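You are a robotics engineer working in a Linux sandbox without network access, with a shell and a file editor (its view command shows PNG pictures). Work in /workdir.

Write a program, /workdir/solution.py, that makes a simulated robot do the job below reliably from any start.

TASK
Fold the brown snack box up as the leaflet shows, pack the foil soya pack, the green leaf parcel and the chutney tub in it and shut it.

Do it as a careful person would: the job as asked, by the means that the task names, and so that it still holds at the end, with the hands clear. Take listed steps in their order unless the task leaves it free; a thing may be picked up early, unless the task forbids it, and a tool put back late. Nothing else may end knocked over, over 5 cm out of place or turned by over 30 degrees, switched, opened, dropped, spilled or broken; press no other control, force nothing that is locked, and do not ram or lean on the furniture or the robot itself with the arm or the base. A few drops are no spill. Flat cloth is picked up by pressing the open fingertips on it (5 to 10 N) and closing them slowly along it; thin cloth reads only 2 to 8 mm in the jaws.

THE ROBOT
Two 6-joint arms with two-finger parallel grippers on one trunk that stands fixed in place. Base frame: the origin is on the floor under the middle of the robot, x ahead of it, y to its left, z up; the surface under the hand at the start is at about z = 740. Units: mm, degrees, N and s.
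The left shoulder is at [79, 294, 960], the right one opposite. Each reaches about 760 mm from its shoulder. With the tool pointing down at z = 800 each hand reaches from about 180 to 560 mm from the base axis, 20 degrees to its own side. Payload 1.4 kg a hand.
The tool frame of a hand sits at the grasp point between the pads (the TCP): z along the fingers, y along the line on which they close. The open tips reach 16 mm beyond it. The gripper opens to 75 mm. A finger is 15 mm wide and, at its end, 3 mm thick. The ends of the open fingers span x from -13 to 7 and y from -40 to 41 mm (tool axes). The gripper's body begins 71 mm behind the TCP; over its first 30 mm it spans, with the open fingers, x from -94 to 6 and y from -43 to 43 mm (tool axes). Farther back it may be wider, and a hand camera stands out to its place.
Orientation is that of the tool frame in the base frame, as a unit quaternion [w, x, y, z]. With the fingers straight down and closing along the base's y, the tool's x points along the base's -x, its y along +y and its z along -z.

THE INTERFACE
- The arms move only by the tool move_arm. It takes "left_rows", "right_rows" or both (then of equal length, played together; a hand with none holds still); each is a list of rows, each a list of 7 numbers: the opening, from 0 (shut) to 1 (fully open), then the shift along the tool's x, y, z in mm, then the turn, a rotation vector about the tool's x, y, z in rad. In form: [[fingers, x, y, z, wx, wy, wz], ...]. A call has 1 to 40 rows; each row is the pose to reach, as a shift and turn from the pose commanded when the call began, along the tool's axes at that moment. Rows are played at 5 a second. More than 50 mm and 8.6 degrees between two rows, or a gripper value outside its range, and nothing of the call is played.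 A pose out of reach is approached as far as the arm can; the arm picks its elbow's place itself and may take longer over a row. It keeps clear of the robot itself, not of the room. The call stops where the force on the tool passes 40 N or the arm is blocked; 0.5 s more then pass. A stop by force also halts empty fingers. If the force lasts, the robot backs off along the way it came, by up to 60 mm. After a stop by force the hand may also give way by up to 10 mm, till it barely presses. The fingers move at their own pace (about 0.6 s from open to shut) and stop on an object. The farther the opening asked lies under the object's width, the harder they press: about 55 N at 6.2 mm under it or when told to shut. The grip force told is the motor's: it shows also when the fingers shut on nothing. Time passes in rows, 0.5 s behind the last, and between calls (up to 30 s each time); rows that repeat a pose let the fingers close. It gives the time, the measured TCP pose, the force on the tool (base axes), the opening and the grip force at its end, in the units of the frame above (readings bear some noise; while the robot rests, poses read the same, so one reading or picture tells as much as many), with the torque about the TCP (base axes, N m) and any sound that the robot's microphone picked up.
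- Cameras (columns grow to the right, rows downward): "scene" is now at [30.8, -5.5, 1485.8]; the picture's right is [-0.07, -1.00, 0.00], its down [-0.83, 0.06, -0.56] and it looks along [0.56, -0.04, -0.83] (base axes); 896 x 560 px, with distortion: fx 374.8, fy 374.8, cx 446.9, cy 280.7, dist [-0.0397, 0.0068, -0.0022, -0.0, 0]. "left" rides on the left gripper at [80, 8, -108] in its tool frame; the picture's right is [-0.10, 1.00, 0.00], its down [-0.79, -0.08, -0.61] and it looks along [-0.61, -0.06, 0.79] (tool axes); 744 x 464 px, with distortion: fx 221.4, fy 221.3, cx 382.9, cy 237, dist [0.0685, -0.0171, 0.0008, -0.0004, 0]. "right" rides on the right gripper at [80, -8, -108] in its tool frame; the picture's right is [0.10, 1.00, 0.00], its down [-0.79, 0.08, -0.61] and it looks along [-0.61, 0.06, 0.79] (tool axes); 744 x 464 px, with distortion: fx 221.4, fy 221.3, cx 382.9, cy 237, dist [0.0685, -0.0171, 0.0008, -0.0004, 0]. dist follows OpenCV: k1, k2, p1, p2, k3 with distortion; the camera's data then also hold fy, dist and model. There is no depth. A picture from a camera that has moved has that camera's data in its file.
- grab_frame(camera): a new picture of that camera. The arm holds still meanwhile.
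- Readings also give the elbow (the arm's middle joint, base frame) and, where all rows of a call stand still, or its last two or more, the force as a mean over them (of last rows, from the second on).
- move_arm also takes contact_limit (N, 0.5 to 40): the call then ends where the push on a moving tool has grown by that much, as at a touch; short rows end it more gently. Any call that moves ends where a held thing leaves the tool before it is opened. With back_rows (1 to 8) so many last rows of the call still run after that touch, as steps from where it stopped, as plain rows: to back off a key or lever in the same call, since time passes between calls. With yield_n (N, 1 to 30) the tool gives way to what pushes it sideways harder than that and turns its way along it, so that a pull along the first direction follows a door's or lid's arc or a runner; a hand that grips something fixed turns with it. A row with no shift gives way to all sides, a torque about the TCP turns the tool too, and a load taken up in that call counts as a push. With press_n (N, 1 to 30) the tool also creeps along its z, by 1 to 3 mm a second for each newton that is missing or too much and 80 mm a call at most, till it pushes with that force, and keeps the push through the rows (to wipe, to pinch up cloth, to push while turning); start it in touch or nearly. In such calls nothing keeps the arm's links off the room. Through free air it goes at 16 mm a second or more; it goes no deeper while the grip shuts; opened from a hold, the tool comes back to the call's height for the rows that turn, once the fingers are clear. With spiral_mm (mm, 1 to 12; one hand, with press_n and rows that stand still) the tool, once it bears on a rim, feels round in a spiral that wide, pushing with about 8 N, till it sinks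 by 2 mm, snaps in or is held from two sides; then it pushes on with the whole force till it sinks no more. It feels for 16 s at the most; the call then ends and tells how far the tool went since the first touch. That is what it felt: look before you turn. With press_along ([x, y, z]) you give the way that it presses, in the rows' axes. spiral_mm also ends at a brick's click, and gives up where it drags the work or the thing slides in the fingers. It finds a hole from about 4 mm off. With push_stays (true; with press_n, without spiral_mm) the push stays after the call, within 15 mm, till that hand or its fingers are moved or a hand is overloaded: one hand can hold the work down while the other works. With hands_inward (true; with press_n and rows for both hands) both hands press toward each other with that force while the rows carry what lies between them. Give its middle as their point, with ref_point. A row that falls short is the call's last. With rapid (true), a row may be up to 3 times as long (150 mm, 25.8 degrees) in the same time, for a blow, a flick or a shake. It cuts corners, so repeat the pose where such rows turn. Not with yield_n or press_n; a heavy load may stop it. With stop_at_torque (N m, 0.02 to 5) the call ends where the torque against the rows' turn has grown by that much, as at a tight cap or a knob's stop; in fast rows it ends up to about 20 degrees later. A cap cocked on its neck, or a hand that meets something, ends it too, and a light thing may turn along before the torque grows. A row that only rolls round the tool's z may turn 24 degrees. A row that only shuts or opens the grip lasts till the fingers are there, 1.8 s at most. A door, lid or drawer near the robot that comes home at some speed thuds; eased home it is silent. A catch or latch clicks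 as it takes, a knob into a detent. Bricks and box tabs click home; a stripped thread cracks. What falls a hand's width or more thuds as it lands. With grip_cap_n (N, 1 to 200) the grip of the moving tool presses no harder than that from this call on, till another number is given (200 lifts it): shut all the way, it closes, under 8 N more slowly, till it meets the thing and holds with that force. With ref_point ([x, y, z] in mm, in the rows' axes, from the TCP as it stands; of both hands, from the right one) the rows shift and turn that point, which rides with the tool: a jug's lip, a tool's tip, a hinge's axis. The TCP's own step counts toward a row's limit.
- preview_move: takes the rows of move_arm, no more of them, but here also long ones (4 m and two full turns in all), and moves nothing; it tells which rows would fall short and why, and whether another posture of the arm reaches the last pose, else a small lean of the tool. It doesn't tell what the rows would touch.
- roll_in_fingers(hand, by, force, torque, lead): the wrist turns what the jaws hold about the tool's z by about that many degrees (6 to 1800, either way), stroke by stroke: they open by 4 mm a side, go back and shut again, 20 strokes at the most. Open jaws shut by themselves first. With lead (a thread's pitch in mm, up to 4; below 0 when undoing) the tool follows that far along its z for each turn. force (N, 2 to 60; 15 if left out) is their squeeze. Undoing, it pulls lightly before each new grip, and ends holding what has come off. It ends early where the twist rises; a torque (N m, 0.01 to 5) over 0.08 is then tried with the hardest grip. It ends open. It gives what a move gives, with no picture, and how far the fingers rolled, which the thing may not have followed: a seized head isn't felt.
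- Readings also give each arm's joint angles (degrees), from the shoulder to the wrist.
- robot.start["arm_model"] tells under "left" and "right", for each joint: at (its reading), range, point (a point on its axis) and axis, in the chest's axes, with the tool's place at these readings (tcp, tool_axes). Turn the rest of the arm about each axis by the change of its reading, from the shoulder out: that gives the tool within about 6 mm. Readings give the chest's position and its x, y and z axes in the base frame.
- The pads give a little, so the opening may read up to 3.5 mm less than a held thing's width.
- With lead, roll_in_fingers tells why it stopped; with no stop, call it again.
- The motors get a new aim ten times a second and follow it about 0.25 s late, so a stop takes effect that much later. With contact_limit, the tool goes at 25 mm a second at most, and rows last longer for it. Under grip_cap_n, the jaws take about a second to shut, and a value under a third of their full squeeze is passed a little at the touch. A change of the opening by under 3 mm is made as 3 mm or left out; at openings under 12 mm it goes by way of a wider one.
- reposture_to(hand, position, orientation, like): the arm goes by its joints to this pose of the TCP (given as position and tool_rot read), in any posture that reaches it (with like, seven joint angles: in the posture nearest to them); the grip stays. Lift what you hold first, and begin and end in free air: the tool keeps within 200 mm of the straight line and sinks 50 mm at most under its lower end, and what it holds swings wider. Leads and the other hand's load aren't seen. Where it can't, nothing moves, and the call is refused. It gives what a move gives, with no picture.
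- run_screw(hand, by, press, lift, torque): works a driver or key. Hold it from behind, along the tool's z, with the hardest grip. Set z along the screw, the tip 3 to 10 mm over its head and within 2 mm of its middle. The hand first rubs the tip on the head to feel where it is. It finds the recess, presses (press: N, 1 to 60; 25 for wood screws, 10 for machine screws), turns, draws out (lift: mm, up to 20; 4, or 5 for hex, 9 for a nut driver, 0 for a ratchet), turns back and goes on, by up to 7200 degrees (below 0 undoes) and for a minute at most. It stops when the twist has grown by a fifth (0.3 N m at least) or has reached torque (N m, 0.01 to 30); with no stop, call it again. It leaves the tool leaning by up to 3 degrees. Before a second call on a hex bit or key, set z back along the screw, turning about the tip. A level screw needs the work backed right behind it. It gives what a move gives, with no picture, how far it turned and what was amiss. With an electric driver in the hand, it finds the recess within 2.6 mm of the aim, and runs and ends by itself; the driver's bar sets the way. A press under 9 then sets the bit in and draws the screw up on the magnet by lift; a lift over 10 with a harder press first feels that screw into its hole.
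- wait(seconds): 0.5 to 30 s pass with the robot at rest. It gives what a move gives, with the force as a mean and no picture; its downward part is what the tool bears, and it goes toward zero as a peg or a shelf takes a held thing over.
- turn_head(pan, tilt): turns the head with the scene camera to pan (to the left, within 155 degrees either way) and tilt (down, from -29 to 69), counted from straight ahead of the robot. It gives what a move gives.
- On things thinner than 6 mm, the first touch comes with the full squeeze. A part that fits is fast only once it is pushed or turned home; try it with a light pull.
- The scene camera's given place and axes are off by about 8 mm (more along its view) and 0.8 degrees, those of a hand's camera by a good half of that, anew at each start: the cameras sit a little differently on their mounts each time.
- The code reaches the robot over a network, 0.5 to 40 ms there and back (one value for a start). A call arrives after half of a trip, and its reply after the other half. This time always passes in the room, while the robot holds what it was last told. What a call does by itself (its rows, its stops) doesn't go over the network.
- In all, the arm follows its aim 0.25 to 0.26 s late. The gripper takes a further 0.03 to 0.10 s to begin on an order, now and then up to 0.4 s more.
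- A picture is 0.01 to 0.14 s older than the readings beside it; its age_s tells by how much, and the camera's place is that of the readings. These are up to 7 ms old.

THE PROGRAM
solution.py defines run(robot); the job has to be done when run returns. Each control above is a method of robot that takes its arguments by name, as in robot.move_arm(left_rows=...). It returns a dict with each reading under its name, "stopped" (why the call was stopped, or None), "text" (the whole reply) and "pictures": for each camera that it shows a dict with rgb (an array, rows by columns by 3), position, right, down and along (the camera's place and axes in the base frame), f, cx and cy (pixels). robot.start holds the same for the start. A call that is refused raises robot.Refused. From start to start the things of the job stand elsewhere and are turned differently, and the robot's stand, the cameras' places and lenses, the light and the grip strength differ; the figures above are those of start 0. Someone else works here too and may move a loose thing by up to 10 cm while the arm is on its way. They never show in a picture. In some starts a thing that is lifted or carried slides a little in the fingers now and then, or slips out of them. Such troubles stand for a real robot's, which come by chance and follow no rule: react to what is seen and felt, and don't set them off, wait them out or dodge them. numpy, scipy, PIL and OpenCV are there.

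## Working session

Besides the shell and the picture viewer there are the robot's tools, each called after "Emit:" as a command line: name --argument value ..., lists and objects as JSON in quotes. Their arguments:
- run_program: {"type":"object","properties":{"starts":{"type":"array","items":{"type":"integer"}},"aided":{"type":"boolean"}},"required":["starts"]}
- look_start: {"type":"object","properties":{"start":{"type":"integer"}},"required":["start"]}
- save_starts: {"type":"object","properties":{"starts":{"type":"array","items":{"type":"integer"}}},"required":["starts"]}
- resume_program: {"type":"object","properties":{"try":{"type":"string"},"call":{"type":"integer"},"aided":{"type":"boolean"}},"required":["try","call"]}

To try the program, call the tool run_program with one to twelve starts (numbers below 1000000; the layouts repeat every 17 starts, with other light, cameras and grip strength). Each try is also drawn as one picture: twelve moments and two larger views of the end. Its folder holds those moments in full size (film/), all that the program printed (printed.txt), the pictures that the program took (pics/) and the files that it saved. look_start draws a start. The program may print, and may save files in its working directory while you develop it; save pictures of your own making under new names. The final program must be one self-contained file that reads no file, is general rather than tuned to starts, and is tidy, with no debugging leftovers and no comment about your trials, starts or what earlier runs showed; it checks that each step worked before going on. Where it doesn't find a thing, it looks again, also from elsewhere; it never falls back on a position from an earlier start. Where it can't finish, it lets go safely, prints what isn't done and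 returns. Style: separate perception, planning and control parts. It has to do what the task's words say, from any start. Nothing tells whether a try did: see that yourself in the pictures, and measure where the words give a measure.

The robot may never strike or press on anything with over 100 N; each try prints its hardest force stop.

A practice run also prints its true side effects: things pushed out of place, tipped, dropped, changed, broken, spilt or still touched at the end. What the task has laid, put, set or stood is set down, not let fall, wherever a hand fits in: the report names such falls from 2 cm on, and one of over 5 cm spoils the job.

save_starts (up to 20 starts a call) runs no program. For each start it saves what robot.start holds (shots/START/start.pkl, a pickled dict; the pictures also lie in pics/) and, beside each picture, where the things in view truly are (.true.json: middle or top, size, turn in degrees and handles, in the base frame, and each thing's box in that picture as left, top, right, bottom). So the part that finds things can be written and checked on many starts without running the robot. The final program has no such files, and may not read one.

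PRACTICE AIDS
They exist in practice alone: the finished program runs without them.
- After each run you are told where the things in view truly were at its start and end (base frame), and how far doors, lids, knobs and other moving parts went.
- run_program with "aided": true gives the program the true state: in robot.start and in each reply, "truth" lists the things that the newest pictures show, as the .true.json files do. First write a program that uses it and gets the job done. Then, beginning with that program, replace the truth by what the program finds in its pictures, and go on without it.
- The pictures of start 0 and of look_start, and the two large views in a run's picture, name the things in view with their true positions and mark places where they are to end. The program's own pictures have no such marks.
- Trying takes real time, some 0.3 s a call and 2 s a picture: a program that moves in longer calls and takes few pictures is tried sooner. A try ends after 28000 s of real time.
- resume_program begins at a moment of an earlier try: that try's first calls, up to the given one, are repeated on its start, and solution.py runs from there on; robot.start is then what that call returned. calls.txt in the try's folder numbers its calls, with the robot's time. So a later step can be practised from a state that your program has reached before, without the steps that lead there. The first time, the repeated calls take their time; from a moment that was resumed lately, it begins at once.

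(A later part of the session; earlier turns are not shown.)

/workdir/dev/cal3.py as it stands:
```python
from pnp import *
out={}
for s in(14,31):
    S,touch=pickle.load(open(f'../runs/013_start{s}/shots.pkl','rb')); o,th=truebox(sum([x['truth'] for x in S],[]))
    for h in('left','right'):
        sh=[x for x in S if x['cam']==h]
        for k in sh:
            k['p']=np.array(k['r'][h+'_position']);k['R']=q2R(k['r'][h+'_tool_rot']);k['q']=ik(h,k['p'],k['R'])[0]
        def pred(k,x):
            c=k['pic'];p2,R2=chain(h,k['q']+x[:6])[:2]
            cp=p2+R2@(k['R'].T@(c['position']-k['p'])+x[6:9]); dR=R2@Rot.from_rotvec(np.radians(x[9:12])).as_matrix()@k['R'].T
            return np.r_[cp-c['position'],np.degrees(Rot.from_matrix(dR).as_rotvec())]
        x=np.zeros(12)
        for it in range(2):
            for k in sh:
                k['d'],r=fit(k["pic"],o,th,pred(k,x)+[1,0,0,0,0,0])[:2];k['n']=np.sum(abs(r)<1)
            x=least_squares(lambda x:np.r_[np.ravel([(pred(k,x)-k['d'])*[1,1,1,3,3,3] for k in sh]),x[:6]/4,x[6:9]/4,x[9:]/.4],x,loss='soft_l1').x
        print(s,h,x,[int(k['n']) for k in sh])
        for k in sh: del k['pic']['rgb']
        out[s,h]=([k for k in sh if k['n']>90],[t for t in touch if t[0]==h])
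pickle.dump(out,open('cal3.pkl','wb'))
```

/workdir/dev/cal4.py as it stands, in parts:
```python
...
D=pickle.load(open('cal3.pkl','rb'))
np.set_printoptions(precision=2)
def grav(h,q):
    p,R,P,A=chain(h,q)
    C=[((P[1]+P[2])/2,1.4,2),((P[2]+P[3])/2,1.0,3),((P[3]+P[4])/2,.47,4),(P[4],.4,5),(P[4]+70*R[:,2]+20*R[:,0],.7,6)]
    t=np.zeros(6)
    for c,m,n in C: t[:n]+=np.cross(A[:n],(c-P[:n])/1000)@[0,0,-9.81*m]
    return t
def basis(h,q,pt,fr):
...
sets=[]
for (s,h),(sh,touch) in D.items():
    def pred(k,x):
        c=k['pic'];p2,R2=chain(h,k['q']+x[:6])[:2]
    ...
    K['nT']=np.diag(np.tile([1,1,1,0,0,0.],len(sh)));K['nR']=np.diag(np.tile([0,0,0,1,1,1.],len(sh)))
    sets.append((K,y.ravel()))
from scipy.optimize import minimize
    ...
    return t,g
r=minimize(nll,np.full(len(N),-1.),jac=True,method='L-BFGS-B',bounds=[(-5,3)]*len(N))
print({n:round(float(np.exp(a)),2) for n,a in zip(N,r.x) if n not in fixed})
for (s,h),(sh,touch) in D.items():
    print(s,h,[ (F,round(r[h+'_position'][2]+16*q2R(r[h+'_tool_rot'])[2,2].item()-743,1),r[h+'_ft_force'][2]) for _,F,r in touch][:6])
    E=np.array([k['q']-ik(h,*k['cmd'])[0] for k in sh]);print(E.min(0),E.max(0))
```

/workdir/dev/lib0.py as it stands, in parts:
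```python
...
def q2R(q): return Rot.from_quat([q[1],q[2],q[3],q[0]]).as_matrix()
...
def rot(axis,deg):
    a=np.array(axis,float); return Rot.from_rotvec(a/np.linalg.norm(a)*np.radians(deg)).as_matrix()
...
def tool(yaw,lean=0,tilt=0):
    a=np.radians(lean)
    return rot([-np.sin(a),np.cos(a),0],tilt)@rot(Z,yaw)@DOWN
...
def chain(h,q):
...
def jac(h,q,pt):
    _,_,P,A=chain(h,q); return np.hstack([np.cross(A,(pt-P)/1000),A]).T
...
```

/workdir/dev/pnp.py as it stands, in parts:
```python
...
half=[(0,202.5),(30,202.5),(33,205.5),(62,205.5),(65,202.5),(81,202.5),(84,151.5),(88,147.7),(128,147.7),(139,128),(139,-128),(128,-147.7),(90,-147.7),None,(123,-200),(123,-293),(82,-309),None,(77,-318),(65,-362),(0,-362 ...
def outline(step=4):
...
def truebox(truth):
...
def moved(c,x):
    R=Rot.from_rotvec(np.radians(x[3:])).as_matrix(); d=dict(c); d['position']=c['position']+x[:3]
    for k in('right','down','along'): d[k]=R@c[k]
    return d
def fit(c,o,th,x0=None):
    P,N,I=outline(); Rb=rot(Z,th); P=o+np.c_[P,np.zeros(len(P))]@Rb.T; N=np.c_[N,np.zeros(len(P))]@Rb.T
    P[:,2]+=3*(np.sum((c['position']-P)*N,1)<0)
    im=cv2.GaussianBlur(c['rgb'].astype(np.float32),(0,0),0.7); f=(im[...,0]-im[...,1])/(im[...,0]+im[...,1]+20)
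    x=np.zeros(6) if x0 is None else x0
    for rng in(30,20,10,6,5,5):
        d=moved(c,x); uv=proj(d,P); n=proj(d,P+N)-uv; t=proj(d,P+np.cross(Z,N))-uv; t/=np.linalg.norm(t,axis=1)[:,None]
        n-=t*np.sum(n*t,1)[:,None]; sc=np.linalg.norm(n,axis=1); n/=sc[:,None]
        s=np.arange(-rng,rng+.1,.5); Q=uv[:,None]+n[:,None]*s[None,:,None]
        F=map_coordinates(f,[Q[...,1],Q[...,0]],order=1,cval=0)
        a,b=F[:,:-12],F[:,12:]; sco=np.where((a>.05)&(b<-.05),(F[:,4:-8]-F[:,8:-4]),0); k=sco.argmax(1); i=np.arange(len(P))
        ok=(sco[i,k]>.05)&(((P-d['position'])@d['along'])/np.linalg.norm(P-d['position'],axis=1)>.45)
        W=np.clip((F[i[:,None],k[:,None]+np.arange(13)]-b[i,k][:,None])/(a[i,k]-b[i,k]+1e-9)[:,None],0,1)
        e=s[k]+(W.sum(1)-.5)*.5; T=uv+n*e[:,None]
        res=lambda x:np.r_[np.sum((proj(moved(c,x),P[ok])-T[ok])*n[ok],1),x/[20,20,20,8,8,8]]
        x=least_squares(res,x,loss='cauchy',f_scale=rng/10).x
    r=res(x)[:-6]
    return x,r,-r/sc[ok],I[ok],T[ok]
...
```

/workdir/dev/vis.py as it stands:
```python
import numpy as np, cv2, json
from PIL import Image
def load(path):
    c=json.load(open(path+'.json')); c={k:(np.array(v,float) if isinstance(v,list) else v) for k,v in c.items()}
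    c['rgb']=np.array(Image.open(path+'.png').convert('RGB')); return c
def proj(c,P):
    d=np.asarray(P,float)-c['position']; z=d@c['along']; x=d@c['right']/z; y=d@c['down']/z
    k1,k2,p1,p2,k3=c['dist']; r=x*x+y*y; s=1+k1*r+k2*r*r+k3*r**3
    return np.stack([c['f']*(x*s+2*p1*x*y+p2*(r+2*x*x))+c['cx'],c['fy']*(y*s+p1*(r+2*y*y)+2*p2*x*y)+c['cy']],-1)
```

```bash
cd /workdir/dev; python - <<'E'
import re
s=open('pnp.py').read()
s=s.replace("        x=least_squares(res,x,loss='cauchy',f_scale=rng/10).x\n","        sol=least_squares(res,x,loss='cauchy',f_scale=rng/10);x=sol.x;fit.C=np.linalg.inv(sol.jac.T@sol.jac);fit.frac=np.mean(abs(sol.fun)<1)\n")
open('pnp.py','w').write(s)
s=open('cal3.py').read()
s=s.replace("k['n']=np.sum(abs(r)<1)","k['n']=np.sum(abs(r)<1);k['C']=fit.C;k['frac']=fit.frac").replace("[int(k['n']) for k in sh]","[(int(100*k['frac']),round(float(np.sqrt(np.trace(k['C'][:3,:3]))),1)) for k in sh]").replace("k['n']>90","k['frac']>.85")
open('cal3.py','w').write(s)
s=open('cal4.py').read()
s=s.replace("    sets.append","    from scipy.linalg import block_diag\n    K['px']=block_diag(*[k['C'] for k in sh])\n    K['nq']=block_diag(*[b['off']@b['off'].T for b in Bs])\n    sets.append")
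s=s[:s.index("for (s,h),(sh,touch) in D.items():\n    print")]
open('cal4.py','w').write(s)
E
python cal3.py | head -2; python cal4.py
```

```text
14 left [-0.7  2.5 -3.9  5.7  1.3 -1.3  7.3 -1.3 -2.4 -0.  -0.6  0.1] [(88, 2.6), (97, 3.6), (94, 1.2), (72, 2.0), (94, 3.7), (77, 1.2), (76, 1.7), (74, 1.4), (88, 1.4), (74, 1.1), (90, 1.8), (69, 2.7), (87, 4.4), (76, 2.4), (95, 3.2), (95, 0.8), (90, 28.9), (87, 24.6), (75, 1.5), (87, 1.3), (87, 1.4), (91, 0.7), (94, 2.1), (86, 0.9), (78, 1.4), (89, 0.9), (81, 2.4), (87, 0.9), (87, 1.8), (82, 2.8), (86, 0.8), (85, 2.5), (88, 2.6), (87, 0.8), (88, 4.3), (79, 7.0)]
14 right [-1.2 -0.2  0.9 -0.8 -2.   0.9 -0.6 -1.1  0.4 -0.1 -0.1  0. ] [(94, 3.3), (75, 3.9), (76, 3.0), (82, 3.8), (80, 3.0), (88, 1.6), (73, 3.4), (65, 2.1), (75, 1.1), (83, 2.2), (89, 1.1), (80, 3.4), (79, 0.7), (83, 1.5), (69, 1.5), (90, 0.9), (89, 1.0), (97, 4.9), (93, 1.6), (90, 1.5), (85, 1.0), (80, 1.2), (86, 1.2), (90, 3.2), (82, 5.3), (91, 4.1), (80, 2.8), (90, 9.1), (93, 6.9), (91, 2.1), (88, 1.6), (70, 2.8), (88, 1.4), (86, 2.6), (76, 1.0), (85, 2.6)]
14 left [3.46 4.38 3.75 0.52 0.74 0.43]
14 right [3.71 2.02 1.63 0.39 0.37 0.45]
31 left [2.92 3.34 4.12 0.65 0.84 0.6 ]
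31 right [3.74 2.35 2.   0.45 0.5  0.4 ]
{'sin1': 0.01, 'sin2': 0.04, 'sin3': 0.09, 'sin5': 0.01, 'flexA': 0.01, 'flexW': 0.01, 'back': 0.09, 'fric': 0.18, 'len': 0.92, 'tilt': 0.01, 'baseT': 6.4, 'baseR': 0.56, 'nT': 0.94, 'nR': 0.03, 'px': 2.21, 'nq': 0.12}
```

```bash
cd /workdir/dev; cat > outl.py <<'E'
from pnp import *
S,touch=pickle.load(open(f'../runs/013_start14/shots.pkl','rb')); o,th=truebox(sum([x['truth'] for x in S],[]))
print(o,th,[ (np.round(truebox(x['truth'])[0][:2]).tolist()) for x in S[::8]])
E={};ims=[];Rb=rot(Z,th)
v,u=np.meshgrid(np.arange(220,-380,-.4),np.arange(150,-150,-.4));G=o+np.stack([u,v,0*u+3],-1)@Rb.T
for x in S[1:-1:2]:
    d,r,e,I,T=fit(x['pic'],o,th)
    if np.sqrt(np.trace(fit.C[:3,:3]))>2.5 or fit.frac<.6: continue
    for a,b in zip(I,e): E.setdefault(a,[]).append(b)
    c=moved(x['pic'],d);uv=proj(c,G).astype(np.float32);im=cv2.remap(c['rgb'],uv[...,0],uv[...,1],cv2.INTER_LINEAR).astype(np.float32)
    D=G-c['position'];w=(cv2.erode(im.max(2),np.ones((5,5)))>45)*(D@c['along']/np.linalg.norm(D,axis=2)>.5)/np.linalg.norm(D/200,axis=2)**6
    w*=cv2.blur(im.max(2),(21,21))>80
    ims.append((im,w))
print({half[k]:np.percentile(v,[20,50,80]).round(1).tolist() for k,v in sorted(E.items())})
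M=(sum(i*w[...,None] for i,w in ims)/(1e-6+sum(w for i,w in ims))[...,None]*1.4).clip(0,255).astype(np.uint8)
for p in outline(4)[0]: cv2.circle(M,(int((220-p[1])/.4),int((150-p[0])/.4)),1,(255,0,0),-1)
Image.fromarray(M).save('../pics/a.png')
E
python outl.py
```

```text
[436.3 -65.5 740. ] 1.5457969966615153 [[436.0, -65.0], [436.0, -65.0], [436.0, -66.0], [436.0, -66.0], [436.0, -65.0], [436.0, -65.0], [436.0, -65.0], [436.0, -65.0], [436.0, -65.0], [436.0, -65.0]]
{(0, 202.5): [-0.2, -0.0, 0.1], (33, 205.5): [-0.2, 0.0, 0.2], (65, 202.5): [-0.2, -0.0, 0.1], (81, 202.5): [-0.2, -0.0, 0.2], (88, 147.7): [0.0, 0.2, 0.5], (128, 147.7): [-1.7, -0.6, -0.1], (139, 128): [-1.2, 0.0, 0.3], (139, -128): [-1.6, -0.9, -0.1], (128, -147.7): [-0.1, 0.1, 0.7], (123, -200): [0.2, 3.1, 3.5], (123, -293): [-0.1, 0.3, 1.2], (77, -318): [-0.7, -0.0, 0.3], (65, -362): [-1.6, -0.5, -0.0]}
```

View /workdir/pics/a.png

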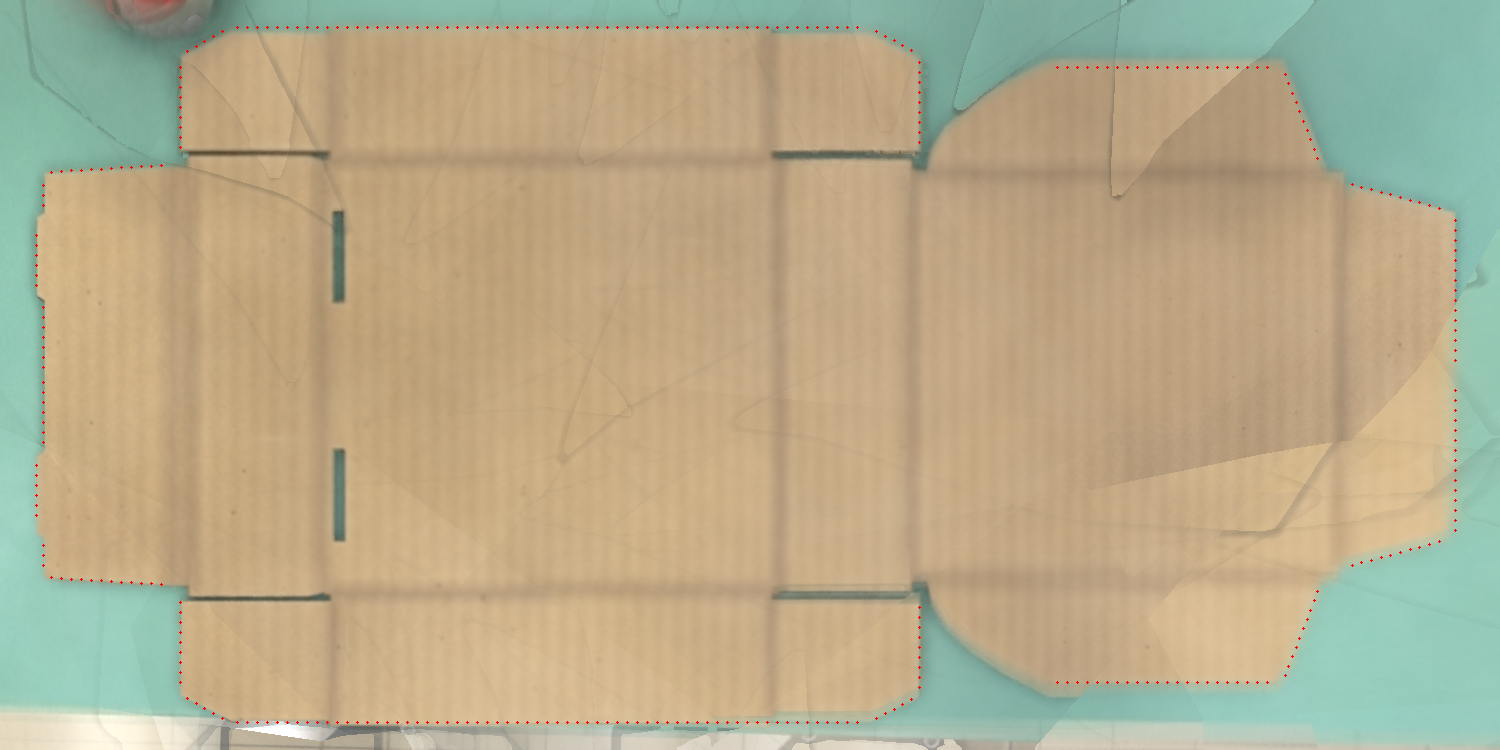

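```bash
mkdir -p /workdir/src; cd /workdir/src; cat > a_geometry.py <<'E'
"""Fold a snack box from its flat blank, pack three items in it and shut it.

The file has five parts: geometry (poses, the arms, the box), perception, planning, control and
the job itself. Units are mm, degrees and N.
"""
import cv2
import numpy as np
from scipy.ndimage import map_coordinates
from scipy.spatial.transform import Rotation

# ======================================================================================
# Geometry: poses, arm kinematics and the model of the box
# ======================================================================================

X, Y, Z = np.eye(3)
HANDS = ("left", "right")
SIDE = {"left": 1, "right": -1}
TABLE_Z = 740.0
JAW_SPAN = 75.0
TIP_LENGTH = 16.0


class Failed(Exception):
    """A step of the job could not be done."""


def unit(vectors):
    vectors = np.asarray(vectors, float)
    return vectors / (np.linalg.norm(vectors, axis=-1, keepdims=True) + 1e-12)


def sin(degrees):
    return np.sin(np.radians(degrees))


def cos(degrees):
    return np.cos(np.radians(degrees))


def atan2(y, x):
    return np.degrees(np.arctan2(y, x))


def wrap(degrees, period=360):
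    return (degrees + period / 2) % period - period / 2


def rotation(axis, degrees=1.0):
    return cv2.Rodrigues(np.radians(np.asarray(axis, float) * degrees))[0]


class Pose:
    """A rigid transform. Calling it maps points; `@` composes."""

    def __init__(self, p=(0, 0, 0), R=None):
        self.p = np.array(p, float)
        self.R = np.eye(3) if R is None else R

    def __call__(self, points):
        return np.asarray(points, float) @ self.R.T + self.p

    def __matmul__(self, other):
        return Pose(self(other.p), self.R @ other.R)

    def inverse(self):
        return Pose(-self.R.T @ self.p, self.R.T)

    def shifted(self, shift):
        return Pose(self.p + shift, self.R)

    def nudged(self, step):
        """This pose after a shift and a turn along its own axes."""
        return self @ Pose(step[:3], rotation(step[3:]))

    def step_to(self, other):
        turn = Rotation.from_matrix(self.R.T @ other.R).as_rotvec()
        return np.r_[self.R.T @ (other.p - self.p), np.degrees(turn)]

    @property
    def yaw(self):
        return atan2(self.R[1, 0], self.R[0, 0])


def on_table(x, y, yaw):
    return Pose((x, y, TABLE_Z), rotation(Z, yaw))


def turn_about(point, axis, degrees):
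    R = rotation(axis, degrees)
    return Pose(point - R @ np.asarray(point, float), R)


# ---- the arms ----

JOINT_RANGE = np.array([[-148, 173], [-88, 118], [2, 175], [-88, 88], [2, 178], [-118, 118]])
JOINT_STIFFNESS = np.array([80, 80, 80, 10, 10, 10.0])  # N m / rad
UPPER_ARM, FOREARM, WRIST_LINK, ELBOW_BEND = 264.0, 252.2, 74.0, 13.77
WRIST_IN_TOOL = np.array([-44.0, 0.0, -166.3])


def arm_root(hand):
    return np.array([60.0, 300.0 * SIDE[hand], 960.0])


def arm_chain(hand, q):
    """The tool's pose, and a point on and the direction of each joint's axis."""
    side = SIDE[hand]
    radial = np.array([cos(q[0]), -side * sin(q[0]), 0])
    lateral = np.array([-radial[1], radial[0], 0])

    def link(pitch):
        return radial * sin(pitch) + Z * cos(pitch)

    root = arm_root(hand)
    shoulder = root + 20 * radial
    elbow = shoulder + UPPER_ARM * link(q[1])
    knuckle = elbow + FOREARM * link(q[1] + q[2] - ELBOW_BEND)
    ahead, across = link(q[1:4].sum()), link(q[1:4].sum() + 90)
    wrist = knuckle + WRIST_LINK * ahead
    R = np.stack([across, lateral, ahead], 1) @ rotation(X, -side * (q[4] - 90)) @ rotation(Z, -side * q[5])
    points = np.array([root, shoulder, elbow, knuckle, wrist, wrist])
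    axes = np.array([-side * Z, lateral, lateral, lateral, -side * across, -side * R[:, 2]])
    return Pose(wrist - R @ WRIST_IN_TOOL, R), points, axes


def arm_joints(hand, tool):
    """The joint angles for a tool pose, and how far they stay inside the arm's limits."""
    side = SIDE[hand]
    wrist = tool(WRIST_IN_TOOL) - arm_root(hand)
    radial = unit(wrist * [1, 1, 0])
    lateral = np.array([-radial[1], radial[0], 0])
    fingers = tool.R[:, 2]
    pitch = atan2(fingers @ radial, fingers[2]) % 360
    reach = wrist @ radial - WRIST_LINK * sin(pitch) - 20
    height = wrist[2] - WRIST_LINK * cos(pitch)
    slack = UPPER_ARM + FOREARM - np.hypot(reach, height)
    span = np.clip(np.hypot(reach, height), 20, UPPER_ARM + FOREARM - 1e-6)
    at_shoulder = np.degrees(np.arccos((UPPER_ARM**2 + span**2 - FOREARM**2) / (2 * UPPER_ARM * span)))
    at_elbow = np.degrees(np.arccos((UPPER_ARM**2 + FOREARM**2 - span**2) / (2 * UPPER_ARM * FOREARM)))
    shoulder, elbow = 90 - atan2(height, reach) - at_shoulder, ELBOW_BEND + 180 - at_elbow
    across = tool.R.T @ (radial * cos(pitch) - Z * sin(pitch))
    q = np.array([-side * atan2(radial[1], radial[0]), shoulder, elbow, pitch - shoulder - elbow,
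                  90 + side * np.degrees(np.arcsin(np.clip(fingers @ lateral, -1, 1))),
                  side * atan2(across[1], across[0])])
    return q, min(np.min(q - JOINT_RANGE[:, 0]), np.min(JOINT_RANGE[:, 1] - q), slack / 2)


def arm_jacobian(hand, q, point):
    """Velocity (m) and spin (rad) of a point of the tool for each radian of each joint."""
    _, points, axes = arm_chain(hand, q)
    return np.hstack([np.cross(axes, (point - points) / 1000), axes]).T


# ---- the box ----
# Its frame lies on the table under the middle of the base: u across the box toward its left side,
# v toward the front wall, z up.

CARD = 3.0
SIDE_U, SIDE_EDGE, EAR_V, EAR_END = 86.7, 139.0, 88.0, 147.7
WALL_V, WALL_TOP_V, INNER_V, INNER_END = 91.5, 144.5, 151.5, 202.5
LID_V, FLAP_V, FLAP_END, WING_U, WING_EDGE = -145.0, -318.0, -362.0, 82.0, 126.3

HALF_OUTLINE = [(0, 202.5), (30.5, 202.5), (32, 205.5), (62, 205.5), (63.5, 202.5), (81, 202.5), (84, 151.5),
                (89.5, 147.7), (128, 147.7), (137.3, 130), (137.3, 89), (139, 88), (139, -88), (137.3, -89),
                (137.3, -130), (128, -147.7), (100, -147.7), (90, -149), (99, -158), (109, -169), (119, -185),
                (126.3, -199), (126.3, -293), (84, -309), (79, -318), (65, -362), (0, -362)]
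OUTLINE = np.array(HALF_OUTLINE[1:-1] + [(-u, v) for u, v in HALF_OUTLINE[-2:0:-1]], float)


def outline_samples(spacing=4.0):
    """Points along the straight stretches of the blank's outline, with their outward normals."""
    points, normals = [], []
    for a, b in zip(OUTLINE, np.roll(OUTLINE, -1, 0)):
        length, along = np.linalg.norm(b - a), unit(b - a)
        if length > 14:
            for s in np.linspace(3, length - 3, int(length / spacing)):
                points.append([*(a + s * along), 0])
                normals.append([-along[1], along[0], 0])
    return np.array(points), np.array(normals)
E
cat > b_perception.py <<'E'


# ======================================================================================
# Perception
# ======================================================================================

class Picture:
    """A camera picture with its lens model and the pose that the robot gives for it."""

    def __init__(self, data):
        self.rgb = np.asarray(data["rgb"])
        self.focal = np.array([data["f"], data.get("fy", data["f"])], float)
        self.centre = np.array([data["cx"], data["cy"]], float)
        self.dist = np.array(data.get("dist", np.zeros(5)), float)
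        axes = np.array([data["right"], data["down"], data["along"]], float).T
        self.given = Pose(data["position"], Rotation.from_matrix(axes).as_matrix())
        self.smooth = cv2.GaussianBlur(self.rgb.astype(np.float32), (0, 0), 0.7)
        red, green = self.smooth[..., 0], self.smooth[..., 1]
        self.warmth = (red - green) / (red + green + 20)  # above 0 on card, below 0 on the table

    def project(self, camera, points):
        """The pixels of points; those that are not in front of the camera land far outside."""
        local = (np.asarray(points, float) - camera.p) @ camera.R
        in_front = local[..., 2] > 0.42 * np.linalg.norm(local, axis=-1)
        depth = np.where(in_front, local[..., 2], np.inf)
        x, y = local[..., 0] / depth, local[..., 1] / depth
        k1, k2, p1, p2, k3 = self.dist
        r2 = x * x + y * y
        scale = 1 + r2 * (k1 + r2 * (k2 + r2 * k3))
        bent = np.stack([x * scale + 2 * p1 * x * y + p2 * (r2 + 2 * x * x),
                         y * scale + p1 * (r2 + 2 * y * y) + 2 * p2 * x * y], -1)
        return np.where(in_front[..., None], bent * self.focal + self.centre, -1000.0)

    def image_normals(self, camera, points, along, outward):
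        """Pixels of edge points, and the directions in the picture that lead out across the edge."""
        pixels = self.project(camera, points)
        tangent = unit(self.project(camera, points + along) - pixels)
        normal = self.project(camera, points + outward) - pixels
        return pixels, unit(normal - tangent * np.sum(normal * tangent, 1, keepdims=True))


def sample(image, pixels, order=1):
    return map_coordinates(image, [pixels[..., 1], pixels[..., 0]], order=order, cval=0)


def robust_fit(residuals, x, prior, scale, rounds=4):
    """Gauss-Newton with Cauchy weights and a zero-mean prior. Gives the fit and its covariance."""
    x = np.array(x, float)
    stiffness = np.diag(1 / np.square(np.asarray(prior, float)))
    for _ in range(rounds):
        r = residuals(x)
        J = np.stack([(residuals(x + step) - r) / 0.01 for step in np.eye(len(x)) * 0.01], 1)
        weighted = J / (1 + (r / scale)**2)[:, None]
        covariance = np.linalg.inv(weighted.T @ J + stiffness)
        x -= covariance @ (weighted.T @ r + stiffness @ x)
    return x, covariance


def card_edges(picture, pixels, normals, reach):
    """Where card gives way to table along each normal, and whether it does."""
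    steps = np.arange(-reach - 3, reach + 3.1, 0.5)
    lines = sample(picture.warmth, pixels[:, None] + normals[:, None] * steps[:, None])
    inner, outer = lines[:, :-12], lines[:, 12:]
    fall = np.where((inner > 0.03) & (outer < -0.04), lines[:, 4:-8] - lines[:, 8:-4], 0)
    rows, best = np.arange(len(pixels)), fall.argmax(1)
    inner, outer = inner[rows, best, None], outer[rows, best, None]
    cover = np.clip((lines[rows[:, None], best[:, None] + np.arange(13)] - outer) / (inner - outer + 1e-9), 0, 1)
    offset = steps[best] + (cover.sum(1) - 0.5) / 2
    return pixels + normals * offset[:, None], fall[rows, best] > 0.04


def locate_camera(picture, guess, reaches=(26, 16, 8, 4, 3, 2)):
    """A camera's pose in the frame of the flat blank and its covariance, or None."""
    points, outward = outline_samples()
    points[:, 2] = CARD * (np.sum((guess.p - points) * outward, 1) < 0)
    x = np.zeros(6)
    for reach in reaches:
        pixels, normals = picture.image_normals(guess.nudged(x), points, np.cross(Z, outward), outward)
        edges, found = card_edges(picture, pixels, normals, reach)
        if found.sum() < 60:
            return None

        def misses(x):
            return np.sum((picture.project(guess.nudged(x), points[found]) - edges[found]) * normals[found], 1)

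        x, covariance = robust_fit(misses, x, [20, 20, 20, 6, 6, 6], 0.3 + reach / 8)
    if np.mean(np.abs(misses(x)) < 1) < 0.75:
        return None
    return guess.nudged(x), covariance


def locate_mount(pictures, guess):
    """A hand camera's true pose in its tool frame, from the outline of the open fingers."""
    corners = np.array([(6, 56.6, -35), (6, 44.6, -4), (6, 42.1, 15), (7.6, 38.3, 16), (7.6, 39.7, 16),
                        (7.6, 37.5, 16), (-5.7, 37.5, 16), (-31.2, 37.5, -20)])
    points, along = [], []
    for side in (1, -1):
        finger = corners * [1, side, 1]
        for a, b, count in ((0, 1, 8), (1, 2, 8), (4, 3, 3), (5, 6, 5), (6, 7, 12)):
            points += [finger[a] + t * (finger[b] - finger[a]) for t in np.linspace(0.2, 0.8, count)]
            along += [side * unit(finger[b] - finger[a])] * count
    points, along = np.array(points), np.array(along)
    picture = pictures[0]
    brightness = np.mean([p.smooth.max(2) for p in pictures], 0)
    x = np.zeros(6)
    for reach in (22, 14, 8, 4, 3):
        pixels = picture.project(guess.nudged(x), points)
        normals = unit(picture.project(guess.nudged(x), points + along) - pixels)[:, ::-1] * [-1, 1]
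        steps = np.arange(-reach, reach + 0.1, 0.25)
        lines = sample(brightness, pixels[:, None] + normals[:, None] * steps[:, None], order=3)
        edges = pixels + normals * steps[np.gradient(lines, axis=1).argmax(1), None]
        x, _ = robust_fit(lambda x: 2 * np.sum((picture.project(guess.nudged(x), points) - edges) * normals, 1),
                          x, [5, 5, 5, 0.4, 0.4, 0.4], reach / 2)
    return guess.nudged(x)
E
cd ../dev; cat > t1.py <<'E'
import pickle,lib0,pnp
exec(open('../src/a_geometry.py').read()+open('../src/b_perception.py').read())
np.set_printoptions(precision=2,suppress=True,linewidth=200)
for h in HANDS:
    q=np.array([30,40,80,20,70,50.]);T=arm_chain(h,q);c=lib0.chain(h,q);print(abs(T[0].p-c[0]).max(),abs(T[2]-c[3]).max(),arm_joints(h,T[0]))
V=[]
for f in('013_start14','012_start1','012_start7'):
    S=pickle.load(open(f'../runs/{f}/shots.pkl','rb'));S=S[0] if '013' in f else S
    o,th=pnp.truebox(sum([x['truth'] for x in S],[]));B=on_table(*o[:2],th)
    for x in S[1:-1]:
        p=Picture(x['pic']);r=locate_camera(p,B.inverse()@p.given)
        if r and np.trace(r[1][:3,:3])<9: V.append([p,r[0]])
    print(len(V))
H=np.array(HALF_OUTLINE,float)
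for it in range(6):
    E=[];P,N=outline_samples()
    for v in V:
        r=locate_camera(*v,reaches=(3,3))
        if not r: continue
        v[1]=c=r[0];p=v[0];P[:,2]=3*(np.sum((c.p-P)*N,1)<0)
        px,n=p.image_normals(c,P,np.cross(Z,N),N);e,ok=card_edges(p,px,n,4);sc=np.sum((p.project(c,P+N)-px)*n,1)
        E.append(np.where(ok&(sc>.5),np.sum((e-px)*n,1)/(sc+1e-9),np.nan))
    e=np.nanmedian(E,0);A=[];b=[]
    for p,n,d in zip(P,N,e):
        if np.isnan(d): continue
        s=np.sign(p[0]) or 1;p=p[:2]*[s,1];n=n[:2]*[s,1]
        t=np.clip(np.sum((p-H[:-1])*np.diff(H,axis=0),1)/np.sum(np.diff(H,axis=0)**2,1),0,1);i=np.linalg.norm(H[:-1]+t[:,None]*np.diff(H,axis=0)-p,axis=1).argmin()
        row=np.zeros(H.shape);row[max(i,1)]+=n*(1-t[i]);row[min(i+1,len(H)-2)]+=n*t[i];A.append(row.ravel());b.append(d)
    A=np.array(A);H+=np.linalg.solve(A.T@A+.5*np.eye(H.size),A.T@b).reshape(H.shape);H[0,1]=H[1,1];H[-1,1]=H[-2,1]
    OUTLINE=np.vstack([H[1:-1],H[-2:0:-1]*[-1,1]]);print(np.std(b),np.nanmedian(np.abs(E)))
print([tuple(a) for a in H.round(1).tolist()])
E
python t1.py 2>&1 | grep -v -i warn
```

```text
5.684341886080802e-14 0.0 (array([30., 40., 80., 20., 70., 50.]), np.float64(41.89767808298194))
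5.684341886080802e-14 0.0 (array([30., 40., 80., 20., 70., 50.]), np.float64(41.89767808298194))
67
84
101
0.3398902101694676 0.1594530306953349
0.11240170141585965 0.11260507912591566
0.07449529241762723 0.09667488414720984
0.06301244053312371 0.09115798348286772
0.05832050300881064 0.08807474339950229
0.05557298174053628 0.08657958580878966
[(0.0, 202.4), (30.5, 202.4), (32.0, 205.4), (62.0, 205.4), (63.5, 202.5), (80.9, 202.3), (83.7, 151.5), (89.5, 148.1), (127.4, 148.1), (137.5, 128.0), (137.3, 89.0), (139.2, 88.0), (139.0, -88.0), (137.1, -89.0), (137.2, -128.1), (127.2, -148.1), (100.0, -148.1), (90.0, -149.0), (98.9, -158.1), (109.0, -169.0), (119.0, -184.7), (126.7, -200.3), (126.6, -292.8), (84.1, -309.4), (76.9, -317.4), (65.4, -361.3), (0.0, -361.3)]
```

```bash
cd /workdir/dev; python - <<'E'
s=open('../src/a_geometry.py').read()
a=s.index('HALF_OUTLINE = [');b=s.index('OUTLINE = np.array')
s=s[:a]+'''HALF_OUTLINE = [(30.5, 202.4), (32, 205.4), (62, 205.4), (63.5, 202.4), (80.9, 202.4), (83.7, 151.5),
                (89.5, 148.1), (127.3, 148.1), (137.3, 128), (137.3, 89), (139.1, 88), (139.1, -88), (137.2, -89),
                (137.2, -128), (127.3, -148.1), (100, -148.1), (90, -149), (98.9, -158.1), (109, -169),
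                (119, -184.7), (126.7, -200.3), (126.7, -292.8), (84.1, -309.4), (76.9, -317.4), (65.4, -361.3)]
'''+s[b:].replace("HALF_OUTLINE[1:-1] + [(-u, v) for u, v in HALF_OUTLINE[-2:0:-1]]","HALF_OUTLINE + [(-u, v) for u, v in HALF_OUTLINE[::-1]]")
open('../src/a_geometry.py','w').write(s)
E
cat > t2.py <<'E'
import pickle,lib0,pnp
from scipy.linalg import block_diag
from scipy.optimize import minimize
exec(open('../src/a_geometry.py').read()+open('../src/b_perception.py').read())
np.set_printoptions(precision=2,suppress=True,linewidth=200)
src=open('cal4.py').read();chain=lib0.chain;exec(src[src.index('def grav'):src.index('sets=[]')])
sets=[]
for f in('013_start14','013_start31','012_start1','012_start7','012_start13'):
    S=pickle.load(open(f'../runs/{f}/shots.pkl','rb'));S,touch=S if '013' in f else (S,[])
    o,th=pnp.truebox(sum([x['truth'] for x in S],[]));B=on_table(*o[:2],th)
    for h in HANDS:
        V=[]
        for x in S:
            if x['cam']!=h: continue
            p=Picture(x['pic']);r=locate_camera(p,B.inverse()@p.given);T=Pose(x['r'][h+'_position'],lib0.q2R(x['r'][h+'_tool_rot']))
            if r and np.trace(r[1][:3,:3])<50: V.append((p,B@r[0],r[1],T,arm_joints(h,T)[0]))
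        M0=V[0][3].inverse()@V[0][0].given;M=locate_mount([v[0] for v in V],M0)
        def err(x):
            out=[]
            for p,c,C,T,q in V:
                P=arm_chain(h,q+x)[0]@M;out.append((P.step_to(c).reshape(2,3)@P.R.T).ravel())
            return np.array(out)
        x,_=robust_fit(lambda x:(err(x)*[1,1,1,4,4,4]).ravel()/3,np.zeros(6),[3]*6,3);y=err(x);print(f,h,len(V),x,y.std(0))
        Bs=[basis(h,v[4],v[1].p,0) for v in V]
        K={n:(lambda M:M@M.T)(np.vstack([b[n] for b in Bs])) for n in Bs[0] if n not in('fric','baseT','baseR')}
        for n in('baseT','baseR'):
            for i in range(3): K[n+str(i)]=(lambda M:M@M.T)(np.vstack([b[n][:,i:i+1] for b in Bs]))
        K['nT']=np.diag(np.tile([1,1,1,0,0,0.],len(V)));K['nR']=np.diag(np.tile([0,0,0,1,1,1.],len(V)))
        K['px']=block_diag(*[block_diag(v[1].R,v[1].R)@v[2]@block_diag(v[1].R,v[1].R).T for v in V]);K['nq']=block_diag(*[b['off']@b['off'].T for b in Bs])
        sets.append((K,y.ravel(),Bs))
N=list(sets[0][0]); fixed={'off':2}
def nll(l):
    t=0;g=np.zeros(len(N))
    for K,y,_ in sets:
        C=sum(fixed.get(n,np.exp(a))**2*K[n] for n,a in zip(N,l));Ci=np.linalg.inv(C);al=Ci@y;t+=y@al+np.linalg.slogdet(C)[1]
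        g+=[0 if n in fixed else 2*np.exp(2*a)*np.sum((Ci-np.outer(al,al))*K[n]) for n,a in zip(N,l)]
    return t,g
r=minimize(nll,np.full(len(N),-1.),jac=True,method='L-BFGS-B',bounds=[(-5,3)]*len(N))
print({n:round(float(np.exp(a)),2) for n,a in zip(N,r.x) if n not in fixed})
for K,y,Bs in sets:
    al=np.linalg.solve(sum(fixed.get(n,np.exp(a))**2*K[n] for n,a in zip(N,r.x)),y);sg=dict(zip(N,np.exp(2*r.x)))
    print(*[np.vstack([b[n] for b in Bs]).T@al*(sg[n] if n in sg else np.array([sg[n+str(i)] for i in range(3)])) for n in('baseT','baseR','mT','mR')])
E
python t2.py
```

```text
013_start14 left 34 [-0.84  2.33 -3.39  5.    1.29 -0.97] [2.42 3.41 1.84 0.39 0.33 0.18]
013_start14 right 36 [-0.93 -0.17  0.33 -0.17 -1.79  1.11] [1.77 1.73 1.79 0.33 0.25 0.15]
013_start31 left 34 [-0.85  2.27 -3.39  5.07  1.21 -1.14] [2.27 3.32 1.96 0.39 0.38 0.14]
013_start31 right 36 [-0.97 -0.15  0.33 -0.21 -1.87  0.88] [1.6  1.64 1.65 0.27 0.17 0.15]
012_start1 left 10 [ 0.31 -0.34  0.39 -0.88  0.23 -1.97] [1.43 1.21 0.89 0.19 0.24 0.18]
012_start1 right 10 [-1.91  1.48 -1.44  2.66 -2.08 -0.48] [1.47 1.72 1.63 0.4  0.29 0.27]
012_start7 left 10 [-1.13  0.03  0.56 -0.06 -1.28  2.69] [1.21 1.58 1.28 0.13 0.23 0.24]
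012_start7 right 10 [ 0.03 -2.74  4.14 -4.6  -1.97  3.12] [2.09 1.81 2.27 0.29 0.34 0.21]
012_start13 left 10 [-1.01  1.08 -1.26  1.89 -0.3  -0.01] [1.76 1.86 0.76 0.15 0.31 0.22]
012_start13 right 10 [-1.55  1.55 -1.94  2.94 -0.72  0.98] [1.9  2.26 0.87 0.29 0.4  0.25]
{'sin1': 0.01, 'sin2': 0.01, 'sin3': 0.01, 'sin5': 0.05, 'flexA': 0.33, 'flexW': 0.65, 'back': 0.08, 'len': 0.36, 'tilt': 0.03, 'mT': 1.27, 'mR': 0.18, 'baseT0': 10.21, 'baseT1': 2.76, 'baseT2': 1.68, 'baseR0': 0.19, 'baseR1': 0.96, 'baseR2': 0.01, 'nT': 0.33, 'nR': 0.01, 'px': 0.48, 'nq': 0.09}
[16.1  -0.26  1.07] [ 0.23 -0.54 -0.  ] [-1.7  -0.59 -0.34] [-0.13 -0.04  0.02]
[ 0.32 -3.86 -2.03] [-0.17 -1.18  0.  ] [-1.72  0.53 -1.04] [ 0.32  0.12 -0.02]
[15.76 -0.34  0.95] [ 0.2 -0.6 -0. ] [-1.34 -0.44 -0.81] [-0.03 -0.07  0.01]
[ 0.52 -3.8  -1.96] [-0.17 -1.19  0.  ] [-1.68  0.26 -0.9 ] [ 0.14  0.04 -0.01]
[-2.94 -1.82 -0.22] [-0.07 -0.38  0.  ] [-1.62 -0.77 -1.27] [-0.29  0.03  0.03]
[10.89 -2.95  0.29] [ 0.03 -0.92  0.  ] [-1.33  0.79 -0.61] [ 0.31 -0.11 -0.03]
[3.54 3.57 0.44] [ 0.07 -1.05 -0.  ] [-1.97  0.42 -0.76] [-0.08 -0.01 -0.02]
[-13.77  -3.44   0.76] [ 0.12 -0.81 -0.  ] [-1.42  0.65 -0.74] [ 0.36  0.13 -0.04]
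[ 7.2   0.55 -0.37] [-0.01 -0.94 -0.  ] [-2.26 -0.44 -0.87] [-0.14  0.19  0.01]
[11.83 -2.2  -1.19] [ 0.12 -1.28  0.  ] [-2.28  0.01 -0.73] [0.08 0.11 0.  ]
```

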